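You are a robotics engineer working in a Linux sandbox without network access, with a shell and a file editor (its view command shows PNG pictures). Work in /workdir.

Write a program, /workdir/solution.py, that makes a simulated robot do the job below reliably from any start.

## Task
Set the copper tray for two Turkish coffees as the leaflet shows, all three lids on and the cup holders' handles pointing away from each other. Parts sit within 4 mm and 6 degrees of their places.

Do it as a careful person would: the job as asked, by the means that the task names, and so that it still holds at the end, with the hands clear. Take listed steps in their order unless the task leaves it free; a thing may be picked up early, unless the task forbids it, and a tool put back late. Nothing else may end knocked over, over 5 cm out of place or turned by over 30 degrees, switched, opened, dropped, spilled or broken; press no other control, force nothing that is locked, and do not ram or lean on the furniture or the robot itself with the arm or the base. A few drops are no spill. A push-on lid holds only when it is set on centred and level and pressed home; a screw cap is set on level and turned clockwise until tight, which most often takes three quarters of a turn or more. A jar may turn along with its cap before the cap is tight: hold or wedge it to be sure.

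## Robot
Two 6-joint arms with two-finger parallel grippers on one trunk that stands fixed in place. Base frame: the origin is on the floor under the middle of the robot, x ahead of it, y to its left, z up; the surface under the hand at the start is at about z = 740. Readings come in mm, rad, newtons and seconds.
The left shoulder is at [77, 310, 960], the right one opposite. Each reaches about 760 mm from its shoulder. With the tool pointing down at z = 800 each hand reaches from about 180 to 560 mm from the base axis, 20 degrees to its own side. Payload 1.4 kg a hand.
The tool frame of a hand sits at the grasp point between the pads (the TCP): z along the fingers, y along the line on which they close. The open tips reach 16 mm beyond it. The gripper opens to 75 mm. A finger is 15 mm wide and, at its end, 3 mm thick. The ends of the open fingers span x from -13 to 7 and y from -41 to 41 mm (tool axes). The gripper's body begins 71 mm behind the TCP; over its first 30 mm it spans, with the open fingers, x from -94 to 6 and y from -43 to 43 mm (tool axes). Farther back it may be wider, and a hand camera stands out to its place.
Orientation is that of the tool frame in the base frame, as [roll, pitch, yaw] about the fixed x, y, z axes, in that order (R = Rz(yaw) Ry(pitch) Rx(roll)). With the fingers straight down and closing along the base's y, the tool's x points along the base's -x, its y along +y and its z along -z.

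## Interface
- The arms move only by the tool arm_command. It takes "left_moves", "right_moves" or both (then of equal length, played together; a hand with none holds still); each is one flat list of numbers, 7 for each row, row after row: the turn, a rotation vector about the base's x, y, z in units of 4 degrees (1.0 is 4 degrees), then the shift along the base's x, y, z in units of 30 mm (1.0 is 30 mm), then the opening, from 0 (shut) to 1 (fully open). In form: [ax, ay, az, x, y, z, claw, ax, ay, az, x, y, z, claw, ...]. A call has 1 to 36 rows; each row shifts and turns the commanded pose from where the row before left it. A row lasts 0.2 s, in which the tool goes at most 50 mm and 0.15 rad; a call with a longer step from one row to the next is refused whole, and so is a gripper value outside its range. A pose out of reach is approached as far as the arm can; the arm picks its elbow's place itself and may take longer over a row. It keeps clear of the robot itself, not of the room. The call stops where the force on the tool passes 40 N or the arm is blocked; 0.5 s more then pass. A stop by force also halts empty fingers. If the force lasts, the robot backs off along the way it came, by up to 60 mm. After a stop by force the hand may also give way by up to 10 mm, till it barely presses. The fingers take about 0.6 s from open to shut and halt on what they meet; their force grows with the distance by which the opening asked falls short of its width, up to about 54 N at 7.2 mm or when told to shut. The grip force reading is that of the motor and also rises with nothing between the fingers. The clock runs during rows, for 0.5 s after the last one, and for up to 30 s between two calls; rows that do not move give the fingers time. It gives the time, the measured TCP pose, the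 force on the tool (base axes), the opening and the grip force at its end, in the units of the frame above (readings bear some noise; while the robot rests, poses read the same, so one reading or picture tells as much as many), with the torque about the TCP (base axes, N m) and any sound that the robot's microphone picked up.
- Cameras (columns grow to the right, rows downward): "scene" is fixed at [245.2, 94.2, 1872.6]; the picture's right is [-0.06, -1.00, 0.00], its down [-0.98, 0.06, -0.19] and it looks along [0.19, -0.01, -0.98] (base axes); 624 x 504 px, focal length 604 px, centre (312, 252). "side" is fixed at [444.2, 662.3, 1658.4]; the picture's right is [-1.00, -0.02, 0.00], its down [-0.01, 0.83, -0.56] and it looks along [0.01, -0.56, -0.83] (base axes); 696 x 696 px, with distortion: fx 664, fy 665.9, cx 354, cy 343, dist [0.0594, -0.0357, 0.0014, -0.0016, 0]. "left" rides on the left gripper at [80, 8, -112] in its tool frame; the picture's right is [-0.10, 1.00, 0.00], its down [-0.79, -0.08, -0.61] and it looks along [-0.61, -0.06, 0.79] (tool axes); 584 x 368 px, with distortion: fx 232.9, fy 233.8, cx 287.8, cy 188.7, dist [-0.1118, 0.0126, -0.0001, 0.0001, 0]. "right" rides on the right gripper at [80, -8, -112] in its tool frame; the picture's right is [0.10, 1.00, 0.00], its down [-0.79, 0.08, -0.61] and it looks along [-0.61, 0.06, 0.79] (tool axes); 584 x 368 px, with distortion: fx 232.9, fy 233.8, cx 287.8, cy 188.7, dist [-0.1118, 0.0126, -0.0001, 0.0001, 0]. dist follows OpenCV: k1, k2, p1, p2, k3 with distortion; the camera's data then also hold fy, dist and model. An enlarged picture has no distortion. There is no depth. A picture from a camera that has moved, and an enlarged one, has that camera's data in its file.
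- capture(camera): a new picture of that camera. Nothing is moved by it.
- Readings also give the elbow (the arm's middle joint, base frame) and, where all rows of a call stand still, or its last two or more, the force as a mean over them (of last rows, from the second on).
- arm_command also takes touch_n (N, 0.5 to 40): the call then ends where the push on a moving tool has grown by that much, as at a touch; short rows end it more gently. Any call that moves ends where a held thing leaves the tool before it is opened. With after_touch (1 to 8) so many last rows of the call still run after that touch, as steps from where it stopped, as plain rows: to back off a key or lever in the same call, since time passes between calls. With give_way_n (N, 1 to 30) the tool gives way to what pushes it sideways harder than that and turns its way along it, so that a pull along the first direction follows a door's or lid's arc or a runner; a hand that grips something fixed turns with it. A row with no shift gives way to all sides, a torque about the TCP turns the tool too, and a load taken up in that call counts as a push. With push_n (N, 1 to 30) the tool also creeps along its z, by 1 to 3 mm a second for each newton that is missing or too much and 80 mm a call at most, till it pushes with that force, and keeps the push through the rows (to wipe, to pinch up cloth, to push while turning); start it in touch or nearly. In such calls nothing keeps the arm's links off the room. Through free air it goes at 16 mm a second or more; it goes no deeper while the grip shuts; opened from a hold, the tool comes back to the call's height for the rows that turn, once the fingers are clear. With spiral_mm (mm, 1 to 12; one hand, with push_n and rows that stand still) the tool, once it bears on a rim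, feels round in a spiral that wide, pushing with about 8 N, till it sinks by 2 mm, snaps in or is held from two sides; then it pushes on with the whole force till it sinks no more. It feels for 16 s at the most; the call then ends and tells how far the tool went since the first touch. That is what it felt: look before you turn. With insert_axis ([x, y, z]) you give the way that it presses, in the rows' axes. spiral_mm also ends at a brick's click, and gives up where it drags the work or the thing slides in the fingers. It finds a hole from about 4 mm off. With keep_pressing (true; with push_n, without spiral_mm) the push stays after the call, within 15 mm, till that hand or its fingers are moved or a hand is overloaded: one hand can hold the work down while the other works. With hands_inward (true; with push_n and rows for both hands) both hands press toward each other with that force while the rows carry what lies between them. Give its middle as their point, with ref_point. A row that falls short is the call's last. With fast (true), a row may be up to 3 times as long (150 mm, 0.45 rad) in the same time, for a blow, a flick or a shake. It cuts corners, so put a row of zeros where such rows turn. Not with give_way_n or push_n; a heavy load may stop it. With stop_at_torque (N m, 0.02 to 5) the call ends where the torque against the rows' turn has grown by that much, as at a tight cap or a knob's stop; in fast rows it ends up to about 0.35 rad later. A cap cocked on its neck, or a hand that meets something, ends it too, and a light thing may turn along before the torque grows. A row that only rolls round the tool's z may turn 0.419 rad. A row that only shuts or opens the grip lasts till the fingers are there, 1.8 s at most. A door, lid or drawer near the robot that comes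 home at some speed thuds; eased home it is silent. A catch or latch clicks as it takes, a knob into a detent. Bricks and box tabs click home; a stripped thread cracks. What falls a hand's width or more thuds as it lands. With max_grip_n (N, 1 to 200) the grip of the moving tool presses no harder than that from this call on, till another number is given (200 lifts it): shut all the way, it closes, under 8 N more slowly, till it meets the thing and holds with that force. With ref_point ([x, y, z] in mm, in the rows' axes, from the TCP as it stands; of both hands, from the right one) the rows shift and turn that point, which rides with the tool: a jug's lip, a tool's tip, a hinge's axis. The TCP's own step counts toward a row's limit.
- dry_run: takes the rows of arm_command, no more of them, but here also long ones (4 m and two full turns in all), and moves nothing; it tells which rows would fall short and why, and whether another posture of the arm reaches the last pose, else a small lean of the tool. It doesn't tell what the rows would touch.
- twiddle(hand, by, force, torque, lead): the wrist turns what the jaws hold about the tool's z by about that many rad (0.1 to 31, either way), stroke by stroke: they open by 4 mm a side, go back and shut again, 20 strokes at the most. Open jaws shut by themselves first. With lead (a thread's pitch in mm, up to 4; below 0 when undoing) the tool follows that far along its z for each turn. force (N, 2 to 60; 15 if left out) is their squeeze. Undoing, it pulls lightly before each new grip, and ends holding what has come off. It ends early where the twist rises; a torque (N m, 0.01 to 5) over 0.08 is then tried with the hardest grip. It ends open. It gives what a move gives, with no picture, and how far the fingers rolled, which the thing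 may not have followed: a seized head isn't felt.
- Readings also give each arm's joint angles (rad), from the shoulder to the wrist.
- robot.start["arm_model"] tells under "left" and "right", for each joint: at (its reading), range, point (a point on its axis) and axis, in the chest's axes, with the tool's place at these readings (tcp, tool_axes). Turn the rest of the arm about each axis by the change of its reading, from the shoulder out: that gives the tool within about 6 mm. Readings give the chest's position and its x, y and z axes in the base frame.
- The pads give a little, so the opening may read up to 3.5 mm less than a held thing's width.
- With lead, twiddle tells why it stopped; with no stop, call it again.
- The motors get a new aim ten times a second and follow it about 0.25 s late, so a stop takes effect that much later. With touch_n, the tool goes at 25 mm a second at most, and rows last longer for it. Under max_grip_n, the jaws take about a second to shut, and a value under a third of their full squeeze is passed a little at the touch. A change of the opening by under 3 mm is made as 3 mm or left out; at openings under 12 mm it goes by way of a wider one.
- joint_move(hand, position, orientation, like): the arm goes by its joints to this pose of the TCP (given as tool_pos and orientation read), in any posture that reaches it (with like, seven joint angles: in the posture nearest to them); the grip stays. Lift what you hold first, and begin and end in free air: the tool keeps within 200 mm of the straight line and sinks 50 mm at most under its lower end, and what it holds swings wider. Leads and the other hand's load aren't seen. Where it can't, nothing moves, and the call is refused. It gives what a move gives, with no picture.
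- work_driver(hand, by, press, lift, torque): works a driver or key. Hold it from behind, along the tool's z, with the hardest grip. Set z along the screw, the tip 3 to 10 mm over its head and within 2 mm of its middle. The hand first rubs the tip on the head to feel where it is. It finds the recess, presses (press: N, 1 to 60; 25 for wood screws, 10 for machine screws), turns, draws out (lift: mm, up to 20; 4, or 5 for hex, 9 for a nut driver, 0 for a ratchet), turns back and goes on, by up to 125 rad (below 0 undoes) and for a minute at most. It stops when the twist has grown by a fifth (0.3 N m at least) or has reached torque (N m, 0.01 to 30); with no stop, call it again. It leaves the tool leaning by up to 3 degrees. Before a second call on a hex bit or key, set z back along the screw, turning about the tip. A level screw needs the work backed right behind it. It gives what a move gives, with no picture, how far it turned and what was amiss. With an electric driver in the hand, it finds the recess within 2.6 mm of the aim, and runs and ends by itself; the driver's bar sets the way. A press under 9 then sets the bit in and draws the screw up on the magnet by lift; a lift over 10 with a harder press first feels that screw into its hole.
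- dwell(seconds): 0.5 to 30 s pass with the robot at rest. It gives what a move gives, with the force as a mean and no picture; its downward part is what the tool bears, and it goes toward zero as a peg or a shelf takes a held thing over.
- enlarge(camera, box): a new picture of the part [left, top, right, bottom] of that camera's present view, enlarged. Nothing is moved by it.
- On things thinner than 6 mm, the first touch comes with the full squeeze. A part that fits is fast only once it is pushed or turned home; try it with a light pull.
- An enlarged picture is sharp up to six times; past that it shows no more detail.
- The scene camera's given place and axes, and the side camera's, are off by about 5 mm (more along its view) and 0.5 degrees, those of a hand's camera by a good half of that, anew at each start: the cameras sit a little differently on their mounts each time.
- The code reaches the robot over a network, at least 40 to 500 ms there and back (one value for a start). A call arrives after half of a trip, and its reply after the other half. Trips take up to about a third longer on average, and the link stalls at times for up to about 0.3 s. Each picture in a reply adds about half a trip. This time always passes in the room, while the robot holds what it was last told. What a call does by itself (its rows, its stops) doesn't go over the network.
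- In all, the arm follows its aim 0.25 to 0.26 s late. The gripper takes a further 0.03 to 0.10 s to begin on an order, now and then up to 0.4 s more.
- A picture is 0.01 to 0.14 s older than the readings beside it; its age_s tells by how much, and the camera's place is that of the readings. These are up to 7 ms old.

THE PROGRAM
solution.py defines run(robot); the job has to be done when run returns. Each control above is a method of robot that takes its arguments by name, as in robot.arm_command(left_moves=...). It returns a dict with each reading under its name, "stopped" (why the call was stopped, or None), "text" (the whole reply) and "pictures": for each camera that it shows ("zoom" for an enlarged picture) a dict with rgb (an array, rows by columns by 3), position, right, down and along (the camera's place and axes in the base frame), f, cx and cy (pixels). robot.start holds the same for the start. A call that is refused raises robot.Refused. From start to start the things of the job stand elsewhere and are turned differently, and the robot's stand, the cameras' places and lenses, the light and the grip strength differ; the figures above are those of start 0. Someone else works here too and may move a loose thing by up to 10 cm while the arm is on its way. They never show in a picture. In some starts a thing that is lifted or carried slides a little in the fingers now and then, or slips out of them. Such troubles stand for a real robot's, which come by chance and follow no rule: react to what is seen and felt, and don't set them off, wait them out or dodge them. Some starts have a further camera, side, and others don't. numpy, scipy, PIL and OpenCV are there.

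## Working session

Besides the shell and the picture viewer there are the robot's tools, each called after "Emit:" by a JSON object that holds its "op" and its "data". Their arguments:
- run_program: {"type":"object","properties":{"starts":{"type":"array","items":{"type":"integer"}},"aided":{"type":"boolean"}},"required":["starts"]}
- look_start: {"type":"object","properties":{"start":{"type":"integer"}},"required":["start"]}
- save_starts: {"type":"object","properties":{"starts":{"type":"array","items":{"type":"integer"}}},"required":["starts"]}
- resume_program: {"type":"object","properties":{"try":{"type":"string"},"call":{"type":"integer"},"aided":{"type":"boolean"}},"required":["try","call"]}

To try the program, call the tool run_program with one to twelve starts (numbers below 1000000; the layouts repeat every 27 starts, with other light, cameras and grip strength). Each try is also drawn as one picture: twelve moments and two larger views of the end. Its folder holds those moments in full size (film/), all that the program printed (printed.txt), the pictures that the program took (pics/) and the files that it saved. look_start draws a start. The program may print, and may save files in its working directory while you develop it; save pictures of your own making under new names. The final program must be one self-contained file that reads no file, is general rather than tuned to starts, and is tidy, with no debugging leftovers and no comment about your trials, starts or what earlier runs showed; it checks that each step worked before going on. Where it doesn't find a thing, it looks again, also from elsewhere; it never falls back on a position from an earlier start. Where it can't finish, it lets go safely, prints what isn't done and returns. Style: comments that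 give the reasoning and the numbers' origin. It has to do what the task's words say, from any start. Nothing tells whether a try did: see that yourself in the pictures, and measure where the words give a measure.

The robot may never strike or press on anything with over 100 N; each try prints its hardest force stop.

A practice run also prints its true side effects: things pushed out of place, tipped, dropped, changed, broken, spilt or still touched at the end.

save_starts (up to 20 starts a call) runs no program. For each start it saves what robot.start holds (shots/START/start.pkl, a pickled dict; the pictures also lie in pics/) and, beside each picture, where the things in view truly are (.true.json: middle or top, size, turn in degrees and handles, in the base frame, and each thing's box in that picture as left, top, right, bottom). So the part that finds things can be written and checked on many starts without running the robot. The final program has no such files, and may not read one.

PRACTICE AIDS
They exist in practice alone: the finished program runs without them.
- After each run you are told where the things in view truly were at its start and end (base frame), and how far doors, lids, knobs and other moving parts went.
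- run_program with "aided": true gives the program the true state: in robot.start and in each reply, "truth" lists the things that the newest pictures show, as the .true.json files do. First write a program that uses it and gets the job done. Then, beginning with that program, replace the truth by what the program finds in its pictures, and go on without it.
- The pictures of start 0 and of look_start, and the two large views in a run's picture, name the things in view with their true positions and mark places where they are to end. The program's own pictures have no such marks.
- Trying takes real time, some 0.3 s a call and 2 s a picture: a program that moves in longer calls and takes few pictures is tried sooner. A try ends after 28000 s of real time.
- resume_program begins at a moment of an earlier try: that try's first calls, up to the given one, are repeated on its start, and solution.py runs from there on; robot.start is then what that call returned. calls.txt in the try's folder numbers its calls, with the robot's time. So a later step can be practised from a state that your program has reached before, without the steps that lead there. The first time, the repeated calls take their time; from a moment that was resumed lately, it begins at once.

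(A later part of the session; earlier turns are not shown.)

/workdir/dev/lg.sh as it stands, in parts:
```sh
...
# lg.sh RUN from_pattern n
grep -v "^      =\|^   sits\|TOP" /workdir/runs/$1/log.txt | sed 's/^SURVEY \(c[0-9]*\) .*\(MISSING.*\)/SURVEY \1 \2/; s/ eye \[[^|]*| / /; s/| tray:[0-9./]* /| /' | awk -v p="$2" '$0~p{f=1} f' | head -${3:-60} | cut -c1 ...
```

Emit:
{"op": "run_program", "data": {"starts": [56,58,62,67,72,75], "aided": true}}

```text
start 56: the program ran to its end; ended at 3437 s after 2397 calls; force stops 0; side effects: hw set holder0 is still touched; picture: runs/038_start56/film.png
truly, at the start (base frame, mm): copper coffee tray middle [465.0, 99.0, 747.0], turned -173.0 degrees; metal saucer middle [457.0, 310.0, 756.0], turned -90.0 degrees; cup holder middle [457.0, 433.0, 769.0], turned -37.0 degrees; porcelain cup middle [550.0, 300.0, 770.0], turned -90.0 degrees; small cup lid middle [570.0, 451.0, 770.0], turned 7.0 degrees; small water glass middle [675.0, 408.0, 784.0], turned 74.0 degrees; metal saucer middle [410.0, -197.0, 756.0], turned 17.0 degrees; cup holder middle [420.0, -303.0, 769.0], turned -88.0 degrees; porcelain cup middle [520.0, -190.0, 770.0], turned -84.0 degrees; small cup lid middle [543.0, -325.0, 770.0], turned 131.0 degrees; small water glass middle [624.0, -290.0, 784.0], turned -84.0 degrees; footed sweet bowl middle [625.0, 331.0, 770.0], turned -165.0 degrees; large sweet lid middle [597.0, -204.0, 776.0], turned 17.0 degrees; cup board middle [545.0, 355.0, 744.0], turned -90.0 degrees; sweets board middle [521.0, -245.0, 744.0], turned -84.0 degrees
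truly, at the end (base frame, mm): copper coffee tray middle [465.0, 100.0, 747.0], turned -173.0 degrees; metal saucer middle [548.0, 148.0, 752.0], turned -114.0 degrees; cup holder middle [554.0, 150.0, 786.0], turned 13.0 degrees; porcelain cup middle [544.0, 147.0, 802.0], turned 42.0 degrees; small cup lid middle [331.0, -147.0, 763.0], turned -94.0 degrees; small water glass middle [555.0, 51.0, 780.0], turned 21.0 degrees; metal saucer middle [375.0, 126.0, 752.0], turned 147.0 degrees; cup holder middle [366.0, 125.0, 769.0], turned -174.0 degrees; porcelain cup middle [376.0, 126.0, 784.0], turned 3.0 degrees; small cup lid middle [375.0, 126.0, 823.0], turned -122.0 degrees; small water glass middle [390.0, 33.0, 780.0], turned -101.0 degrees; footed sweet bowl middle [470.0, 65.0, 766.0], turned 113.0 degrees; large sweet lid middle [471.0, 65.0, 810.0], turned 79.0 degrees; cup board middle [545.0, 355.0, 744.0], turned -90.0 degrees; coffee service leaflet middle [813.0, 75.0, 873.0], turned -89.0 degrees; sweets board middle [521.0, -245.0, 744.0], turned -84.0 degrees
Trouble: the left arm was stopped: stopped in row 6 (left hand): the held thing left the tool; the commanded pose is now the measured one
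Trouble: the right arm was stopped: stopped in row 7 (right hand): the held thing left the tool; the commanded pose is now the measured one
Trouble: the cup lid or a thing near it is not where it was
Trouble: no cup is found
Trouble: the fingers closed to 49 mm on the holder
! dev time limit
    if time.time()-_T0>LIMIT_S: print('! dev time limit'); raise SystemError
SystemError

start 58: the program ran to its end; ended at 2268 s after 1377 calls; force stops 0; side effects: none; picture: runs/038_start58/film.png
truly, at the start (base frame, mm): copper coffee tray middle [505.0, 165.0, 747.0], turned -90.0 degrees; metal saucer middle [437.0, 395.0, 756.0], turned -161.0 degrees; cup holder middle [330.0, 521.0, 761.0], turned 171.0 degrees; porcelain cup middle [552.0, 363.0, 770.0], turned -28.0 degrees; small cup lid middle [486.0, 537.0, 770.0], turned -55.0 degrees; small water glass middle [663.0, 464.0, 784.0], turned -64.0 degrees; metal saucer middle [453.0, -45.0, 756.0], turned 89.0 degrees; cup holder middle [417.0, -191.0, 769.0], turned 91.0 degrees; porcelain cup middle [550.0, -70.0, 770.0], turned -90.0 degrees; small cup lid middle [558.0, -232.0, 770.0], turned 149.0 degrees; small water glass middle [660.0, -193.0, 784.0], turned -6.0 degrees; footed sweet bowl middle [637.0, 377.0, 770.0], turned 96.0 degrees; large sweet lid middle [643.0, -75.0, 776.0], turned -90.0 degrees; cup board middle [545.0, 455.0, 744.0], turned -90.0 degrees
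truly, at the end (base frame, mm): copper coffee tray middle [505.0, 165.0, 747.0], turned -90.0 degrees; metal saucer middle [466.0, 76.0, 752.0], turned 144.0 degrees; cup holder middle [468.0, 264.0, 769.0], turned 88.0 degrees; porcelain cup middle [468.0, 253.0, 784.0], turned 112.0 degrees; small cup lid middle [468.0, 253.0, 823.0], turned -94.0 degrees; small water glass middle [563.0, 247.0, 780.0], turned -156.0 degrees; metal saucer middle [467.0, 254.0, 752.0], turned 137.0 degrees; cup holder middle [466.0, 68.0, 769.0], turned -91.0 degrees; porcelain cup middle [467.0, 77.0, 784.0], turned 54.0 degrees; small cup lid middle [469.0, 95.0, 829.0], turned 95.0 degrees; small water glass middle [563.0, 84.0, 780.0], turned -5.0 degrees; footed sweet bowl middle [541.0, 164.0, 766.0], turned -33.0 degrees; large sweet lid middle [541.0, 165.0, 810.0], turned -75.0 degrees
Trouble: the left arm was stopped: stopped in row 9 (left hand): the held thing left the tool; the commanded pose is now the measured one
Trouble: the bowl cannot be set down as it is held
Trouble: the cup lid or a thing near it is not where it was
Trouble: the cup lid or a thing near it is not where it was
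Trouble: the cup lid or a thing near it is not where it was
Trouble: the cup lid or a thing near it is not where it was
Trouble: the cup lid or a thing near it is not where it was
Trouble: no grasp takes the cup lid to its place
Trouble: no grasp takes the cup lid to its place
Trouble: no grasp takes the cup lid to its place
Trouble: no grasp takes the cup lid to its place
Not done: cup lid
real time 2844.676805973053

start 62: the program ran to its end; ended at 1193 s after 887 calls; force stops 0; side effects: none; picture: runs/038_start62/film.png
truly, at the start (base frame, mm): copper coffee tray middle [505.0, 65.0, 747.0], turned -90.0 degrees; metal saucer middle [453.0, 295.0, 756.0], turned -90.0 degrees; cup holder middle [348.0, 479.0, 761.0], turned 104.0 degrees; porcelain cup middle [546.0, 285.0, 770.0], turned -90.0 degrees; small cup lid middle [568.0, 395.0, 770.0], turned -170.0 degrees; small water glass middle [469.0, 444.0, 784.0], turned 103.0 degrees; metal saucer middle [388.0, -150.0, 753.0], turned 180.0 degrees; cup holder middle [388.0, -341.0, 761.0], turned -10.0 degrees; porcelain cup middle [550.0, -170.0, 770.0], turned -90.0 degrees; small cup lid middle [511.0, -278.0, 770.0], turned -27.0 degrees; small water glass middle [681.0, -299.0, 784.0], turned -134.0 degrees; footed sweet bowl middle [627.0, 306.0, 770.0], turned -21.0 degrees; large sweet lid middle [626.0, -133.0, 776.0], turned -170.0 degrees; sweets board middle [545.0, -225.0, 744.0], turned -90.0 degrees; cup board middle [541.0, 340.0, 744.0], turned -90.0 degrees
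truly, at the end (base frame, mm): copper coffee tray middle [505.0, 65.0, 747.0], turned -90.0 degrees; metal saucer middle [468.0, -24.0, 752.0], turned -124.0 degrees; cup holder middle [467.0, 162.0, 769.0], turned 90.0 degrees; porcelain cup middle [466.0, 153.0, 784.0], turned 41.0 degrees; small cup lid middle [466.0, 153.0, 823.0], turned -55.0 degrees; small water glass middle [564.0, 148.0, 781.0], turned -72.0 degrees; metal saucer middle [467.0, 153.0, 752.0], turned 124.0 degrees; cup holder middle [467.0, -32.0, 769.0], turned -92.0 degrees; porcelain cup middle [468.0, -23.0, 784.0], turned -105.0 degrees; small cup lid middle [469.0, -24.0, 823.0], turned -134.0 degrees; small water glass middle [564.0, -17.0, 780.0], turned -144.0 degrees; footed sweet bowl middle [542.0, 64.0, 766.0], turned -110.0 degrees; large sweet lid middle [541.0, 64.0, 810.0], turned 125.0 degrees
Trouble: the bowl or a thing near it is not where it was
Done: the tray is set.
real time 1688.8354270458221

start 67: the program ran to its end; ended at 433 s after 450 calls; force stops 0; side effects: none; picture: runs/038_start67/film.png
truly, at the start (base frame, mm): copper coffee tray middle [442.0, -49.0, 747.0], turned 180.0 degrees; metal saucer middle [438.0, 149.0, 756.0], turned 75.0 degrees; cup holder middle [413.0, 352.0, 769.0], turned -90.0 degrees; porcelain cup middle [554.0, 214.0, 770.0], turned -33.0 degrees; small cup lid middle [545.0, 300.0, 770.0], turned -93.0 degrees; small water glass middle [615.0, 347.0, 784.0], turned 68.0 degrees; metal saucer middle [405.0, -249.0, 756.0], turned 37.0 degrees; cup holder middle [318.0, -429.0, 761.0], turned -107.0 degrees; porcelain cup middle [642.0, -160.0, 762.0], turned -162.0 degrees; small cup lid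 middle [524.0, -390.0, 770.0], turned -91.0 degrees; small water glass middle [612.0, -419.0, 784.0], turned 19.0 degrees; footed sweet bowl middle [632.0, 191.0, 770.0], turned -93.0 degrees; large sweet lid middle [655.0, -312.0, 776.0], turned 67.0 degrees; sweets board middle [520.0, -335.0, 744.0], turned -91.0 degrees; cup board middle [537.0, 246.0, 744.0], turned -93.0 degrees; teal t-shirt middle [666.0, 511.0, 771.0], its own corners (two of the hem, then the upper outer ends) [[700.0, 483.0, 742.0], [642.0, 494.0, 741.0], [580.0, 479.0, 741.0], [714.0, 548.0, 741.0]], the middle of its top edge [609.0, 526.0, 762.0], 20% lying open
truly, at the end (base frame, mm): copper coffee tray middle [442.0, -49.0, 747.0], turned 180.0 degrees; metal saucer middle [438.0, 149.0, 756.0], turned 75.0 degrees; cup holder middle [413.0, 352.0, 769.0], turned -90.0 degrees; porcelain cup middle [238.0, -172.0, 762.0], turned -154.0 degrees; small cup lid middle [545.0, 300.0, 770.0], turned -93.0 degrees; small water glass middle [615.0, 347.0, 784.0], turned 68.0 degrees; metal saucer middle [405.0, -249.0, 756.0], turned 37.0 degrees; cup holder middle [318.0, -429.0, 761.0], turned -107.0 degrees; porcelain cup middle [642.0, -160.0, 762.0], turned -162.0 degrees; small cup lid middle [264.0, 375.0, 764.0], turned -119.0 degrees; small water glass middle [612.0, -419.0, 784.0], turned 19.0 degrees; footed sweet bowl middle [201.0, 224.0, 766.0], turned 166.0 degrees; large sweet lid middle [271.0, 104.0, 768.0], turned 26.0 degrees
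Trouble: the left arm was stopped: stopped in row 28 (left hand): the held thing left the tool; the commanded pose is now the measured one
Trouble: no grasp takes the bowl to its place
Trouble: no grasp takes the bowl to its place
Trouble: no grasp takes the bowl to its place
Trouble: no grasp takes the bowl to its place
Trouble: no grasp takes the bowl to its place
Trouble: no grasp takes the bowl to its place
Trouble: no grasp takes the bowl to its place
Trouble: no grasp takes the bowl to its place
Trouble: no grasp takes the bowl to its place
Not done: bowl, bowl lid, glass, glass, saucer, saucer, holder, holder, cup, cup, cup lid, cup lid
real time 739.0531663894653

start 72: the program ran to its end; ended at 1072 s after 793 calls; force stops 0; side effects: none; picture: runs/038_start72/film.png
truly, at the start (base frame, mm): copper coffee tray middle [479.0, 62.0, 747.0], turned -164.0 degrees; metal saucer middle [457.0, 310.0, 756.0], turned -90.0 degrees; cup holder middle [354.0, 430.0, 761.0], turned -93.0 degrees; porcelain cup middle [559.0, 309.0, 770.0], turned 82.0 degrees; small cup lid middle [566.0, 391.0, 770.0], turned 114.0 degrees; small water glass middle [653.0, 376.0, 784.0], turned -1.0 degrees; metal saucer middle [430.0, -153.0, 756.0], turned -86.0 degrees; cup holder middle [433.0, -299.0, 769.0], turned -23.0 degrees; porcelain cup middle [550.0, -170.0, 770.0], turned -90.0 degrees; small cup lid middle [567.0, -317.0, 770.0], turned -42.0 degrees; small water glass middle [686.0, -293.0, 784.0], turned 87.0 degrees; footed sweet bowl middle [642.0, 265.0, 770.0], turned 19.0 degrees; large sweet lid middle [640.0, -192.0, 776.0], turned -78.0 degrees; cup board middle [545.0, 355.0, 744.0], turned -90.0 degrees
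truly, at the end (base frame, mm): copper coffee tray middle [479.0, 62.0, 747.0], turned -164.0 degrees; metal saucer middle [384.0, 72.0, 752.0], turned -150.0 degrees; cup holder middle [562.0, 124.0, 769.0], turned 14.0 degrees; porcelain cup middle [553.0, 123.0, 784.0], turned -75.0 degrees; small cup lid middle [553.0, 123.0, 823.0], turned 103.0 degrees; small water glass middle [575.0, 28.0, 780.0], turned -64.0 degrees; metal saucer middle [553.0, 122.0, 752.0], turned -53.0 degrees; cup holder middle [375.0, 70.0, 769.0], turned -163.0 degrees; porcelain cup middle [384.0, 73.0, 784.0], turned 105.0 degrees; small cup lid middle [384.0, 73.0, 823.0], turned -150.0 degrees; small water glass middle [416.0, -16.0, 780.0], turned 34.0 degrees; footed sweet bowl middle [491.0, 27.0, 766.0], turned -139.0 degrees; large sweet lid middle [490.0, 28.0, 810.0], turned -69.0 degrees
Trouble: the cup or a thing near it is not where it was
Done: the tray is set.
real time 1521.8322649002075

start 75: the program ran to its end; ended at 3268 s after 1619 calls; force stops 0; side effects: none; picture: runs/038_start75/film.png
truly, at the start (base frame, mm): copper coffee tray middle [517.0, 16.0, 747.0], turned -90.0 degrees; metal saucer middle [457.0, 260.0, 756.0], turned -90.0 degrees; cup holder middle [440.0, 414.0, 769.0], turned 175.0 degrees; porcelain cup middle [550.0, 250.0, 770.0], turned -90.0 degrees; small cup lid middle [557.0, 391.0, 770.0], turned -60.0 degrees; small water glass middle [680.0, 345.0, 784.0], turned 156.0 degrees; metal saucer middle [398.0, -198.0, 756.0], turned -92.0 degrees; cup holder middle [412.0, -383.0, 769.0], turned -29.0 degrees; porcelain cup middle [499.0, -212.0, 770.0], turned 124.0 degrees; small cup lid middle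 [550.0, -330.0, 770.0], turned -90.0 degrees; small water glass middle [621.0, -348.0, 784.0], turned 64.0 degrees; footed sweet bowl middle [647.0, 224.0, 770.0], turned 164.0 degrees; large sweet lid middle [643.0, -225.0, 776.0], turned -90.0 degrees; sweets board middle [545.0, -275.0, 744.0], turned -90.0 degrees; cup board middle [545.0, 305.0, 744.0], turned -90.0 degrees; teal t-shirt middle [666.0, 561.0, 771.0], its own corners (two of the hem, then the upper outer ends) [[700.0, 533.0, 742.0], [642.0, 544.0, 741.0], [580.0, 529.0, 741.0], [714.0, 598.0, 741.0]], the middle of its top edge [609.0, 576.0, 762.0], 20% lying open
truly, at the end (base frame, mm): copper coffee tray middle [519.0, 19.0, 747.0], turned -90.0 degrees; metal saucer middle [479.0, -69.0, 752.0], turned -121.0 degrees; cup holder middle [343.0, -10.0, 761.0], turned 3.0 degrees; porcelain cup middle [332.0, -11.0, 776.0], turned 4.0 degrees; small cup lid middle [557.0, 391.0, 770.0], turned -59.0 degrees; small water glass middle [579.0, 100.0, 780.0], turned 71.0 degrees; metal saucer middle [480.0, 106.0, 752.0], turned -158.0 degrees; cup holder middle [479.0, -78.0, 769.0], turned -91.0 degrees; porcelain cup middle [480.0, -69.0, 784.0], turned 109.0 degrees; small cup lid middle [239.0, 289.0, 764.0], turned -167.0 degrees; small water glass middle [576.0, -62.0, 780.0], turned -56.0 degrees; footed sweet bowl middle [554.0, 20.0, 766.0], turned 122.0 degrees; large sweet lid middle [555.0, 19.0, 810.0], turned -101.0 degrees
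Trouble: the left arm was stopped: out of reach
Trouble: the glass has swung too far in the fingers
Trouble: the holder or a thing near it is not where it was
Trouble: no holder is found
Trouble: no holder is found
Trouble: no holder is found
Trouble: no holder is found
Trouble: no holder is found
Trouble: no holder is found
Trouble: no holder is found
Trouble: no holder is found
Not done: holder, cup, cup lid, cup lid
real time 4430.630347251892
```

```bash
cd /workdir; for s in 56 58 67 75; do echo "== $s"; grep "^CHOOSE\|^PUT\|^Trouble\|^LAY\|^LAID\|UNSEAT\|^SEEK\|^HANDLE" runs/038_start$s/log.txt | sed 's/stopped in row/row/; s/; the commanded.*//; s/tilt 0.0 //; s/ yaw 0.0//; s/ t[0-9]* / /; s/array//g' | awk '/^LAID/{f=1} f||/Trouble|LAY/' | cut -c1-125 | uniq | head -$([ $s = 56 ] && echo 75 || echo 60) | grep -v "^PUT.* ok.*XXX"; done > dev/o1.txt; awk '/== 56/{f=1} /== 58/{f=0} f' dev/o1.txt
```

```text
== 56
LAY cup 80 [ 271.1 -259.3  758.5] 1.757169767365017
LAY bowl 78 [279.5  -1.7 761.4] 3.964014645135445
Trouble: the left arm was stopped: row 6 (left hand): the held thing left the tool
LAY bowl lid 95 [311.7 -54.4 770.7] 3.071238268604045
LAY cup lid 95 [ 576.  -196.   774.2] 3.3719059082503238
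LAID
CHOOSE c242 bowl [632.5 344.8 770.2] left cost 1.0 lean 30 bowl None
PUT c271 bowl ok [ 0.1  1.6 -0. ] score 0.67
CHOOSE c276 bowl lid [295.1 -72.1 768.2] right cost 2.7 lean 35 bowl None
SEEK bowl lid False 0.40->0.74 [ 0.3 -1.7 -2.3] [ 3.8 -2.8  0. ]
PUT c376 bowl lid ok [-0.1 -0.3 -0. ] score 0.75
CHOOSE c381 glass [ 636.1 -286.3  784.4] right cost 1.0 lean 30 glass+ None
PUT c419 glass ok [-1.1  0.3 -0. ] score 0.72
CHOOSE c419 glass [688.9 424.8 780.7] left cost 2.2 lean 45 glass- None
PUT c528 glass REJECT [ 3.2 -0.   1. ] tilt 3.9 score 0.70
CHOOSE c528 glass [564.4  61.2 781.1] left cost 1.0 lean 25 glass- None
PUT c580 glass ok [ 0.8 -0.8 -0. ] score 0.59
CHOOSE c586 saucer [465.  321.1 755.9] right cost 4.2 lean 53 saucer- None
PUT c676 saucer ok [2.1 1.5 0. ] score 0.69
CHOOSE c676 saucer [ 419.  -192.6  755.9] right cost 5.1 lean 54 saucer+ None
PUT c748 saucer ok [1.1 0.8 0. ] score 0.64
CHOOSE c757 holder [456.5 452.6 769.6] left cost 0.2 lean 15 saucer- None
PUT c798 holder ok [-0.7 -1.1  0. ] score 0.68 yaw -0.0
CHOOSE c798 holder [ 428.5 -291.4  769.6] right cost 0.4 lean 15 saucer+ None
PUT c847 holder ok [ 0.1  0.3 -0. ] score 0.83 yaw -0.3
CHOOSE c856 cup [559.6 311.9 770.9] left cost 1.6 lean 7 saucer- None
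PUT c886 cup ok [ 0.5 -0.4  0. ] score 0.73
CHOOSE c886 cup [ 278.7 -280.9  762.5] right cost 3.0 lean 30 saucer+ None
Trouble: the right arm was stopped: row 7 (right hand): the held thing left the tool
CHOOSE c920 cup [ 272.9 -278.3  765. ] right cost 1.3 lean 26 saucer+ None
PUT c966 cup ok [ 1.   0.5 -0. ] score 0.81
CHOOSE c975 cup lid [ 556.1 -323.4  766.9] right cost 0.5 lean 22 saucer+ None
PUT c1025 cup lid ok [-0.5  1.4  0. ] score 0.80
CHOOSE c1025 cup lid [ 557.8 -183.5  772.2] right cost 2.9 lean 38 saucer- None
PUT c1106 cup lid ok [0.7 2.  0. ] score 0.59
UNSEAT cup lid saucer- 0.73/125 aside 2.4 twist 0.0 tilt 14.6
CHOOSE c1114 cup lid [558.8 156.1 823.6] left cost 0.3 lean 7 saucer- None
PUT c1183 cup lid ok [-0.7 -2.1 -0. ] score 0.82
UNSEAT cup lid saucer- 0.85/146 aside 5.1 twist 0.0 tilt 0.7
CHOOSE c1192 cup lid [560.3 159.2 823.6] left cost 0.5 lean 15 saucer- None
PUT c1272 cup lid REJECT [-0.4 -2.1 -0. ] score 0.80
CHOOSE c1272 cup lid [558.4 159.3 823.6] left cost 0.3 lean 15 saucer- None
PUT c1331 cup lid REJECT [-0.8 -1.8 -0. ] score 0.80
CHOOSE c1331 cup lid [558.1 159.3 823.7] left cost 0.3 lean 15 saucer- None
Trouble: the cup lid or a thing near it is not where it was
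UNSEAT cup saucer- 0.47/71 aside 8.1 twist 0.0 tilt 0.0
CHOOSE c1583 cup lid [559.6 159.8 823.7] left cost 0.3 lean 15 None (([ 340., -140.,  740.]), ([0., 0., 1.]))
PUT c1618 cup lid relay [ 0.1 -1.7 -0. ] score 0.55
Trouble: no cup is found
UNSEAT holder saucer- 0.51/260 aside 4.2 twist 0.6 tilt 0.0
CHOOSE c1663 holder [560.5 158.9 769.2] left cost 0.3 lean 16 saucer- None
PUT c1722 holder ok [-0.9 -0.9  0. ] score 0.50 yaw -0.9
UNSEAT holder saucer- 0.48/261 aside 1.8 twist 5.9 tilt 0.0
CHOOSE c1730 holder [558.1 157.  769.2] left cost 0.2 lean 15 saucer- None
PUT c1792 holder ok [ 0.6 -0.4  0. ] score 0.47 yaw 2.1
HANDLE turned by -27
UNSEAT holder saucer- 0.52/262 aside 4.0 twist 24.1 tilt 0.0
CHOOSE c1800 holder [560.  157.8 769.2] left cost 0.2 lean 15 saucer- None
PUT c1868 holder ok [ 1.5 -0.8  0. ] score 0.45 yaw 0.7
UNSEAT holder saucer- 0.52/261 aside 3.9 twist 6.7 tilt 0.0
CHOOSE c1876 holder [560.8 156.3 769.2] left cost 0.2 lean 15 saucer- None
PUT c1957 holder ok [0.8 0.2 0. ] score 0.48 yaw 0.4
UNSEAT holder saucer- 0.49/259 aside 4.4 twist 1.6 tilt 0.0
CHOOSE c1965 holder [559.7 158.9 769.2] left cost 0.2 lean 15 saucer- None
PUT c2023 holder ok [ 0.8 -1.   0. ] score 0.47 yaw -0.5
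HANDLE turned by -36
UNSEAT holder saucer- 0.54/265 aside 3.9 twist 35.8 tilt 0.0
CHOOSE c2031 holder [560.4 157.7 769.2] left cost 0.2 lean 15 saucer- None
PUT c2103 holder ok [ 0.5 -0.1  0. ] score 0.44 yaw -1.5
UNSEAT holder saucer- 0.48/259 aside 3.8 twist 1.4 tilt 0.0
CHOOSE c2111 holder [560.5 156.9 769.2] left cost 0.2 lean 15 saucer- None
PUT c2174 holder ok [ 0.9 -1.2  0. ] score 0.47 yaw -1.0
HANDLE turned by -36
UNSEAT holder saucer- 0.55/262 aside 3.1 twist 33.3 tilt 0.0
CHOOSE c2182 holder [559.4 157.8 769.2] left cost 0.2 lean 15 saucer- None
```

```bash
cd /workdir; ls; wc -l parts/*; ls runs | tail -20
```

```text
dev
kin0.py
parts
parts_bak1
parts_bak2
parts_bak3
parts_bak4
parts_bak5
pics
runs
shots
show.py
solution.py
start0
tables
tr.py
    99 parts/p0_head.py
   323 parts/p1_shapes.py
   274 parts/p2_vision.py
    58 parts/p3_kin.py
   288 parts/p4_table.py
   192 parts/p5_arm.py
   237 parts/p6_plan.py
   564 parts/p7_job.py
  2035 total
035_start71
036_start54
036_start69
036_start70
036_start72
036_start75
036_start77
036_start78
037_start56
037_start58
037_start60
037_start62
037_start67
037_start70
038_start56
038_start58
038_start62
038_start67
038_start72
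038_start75
```

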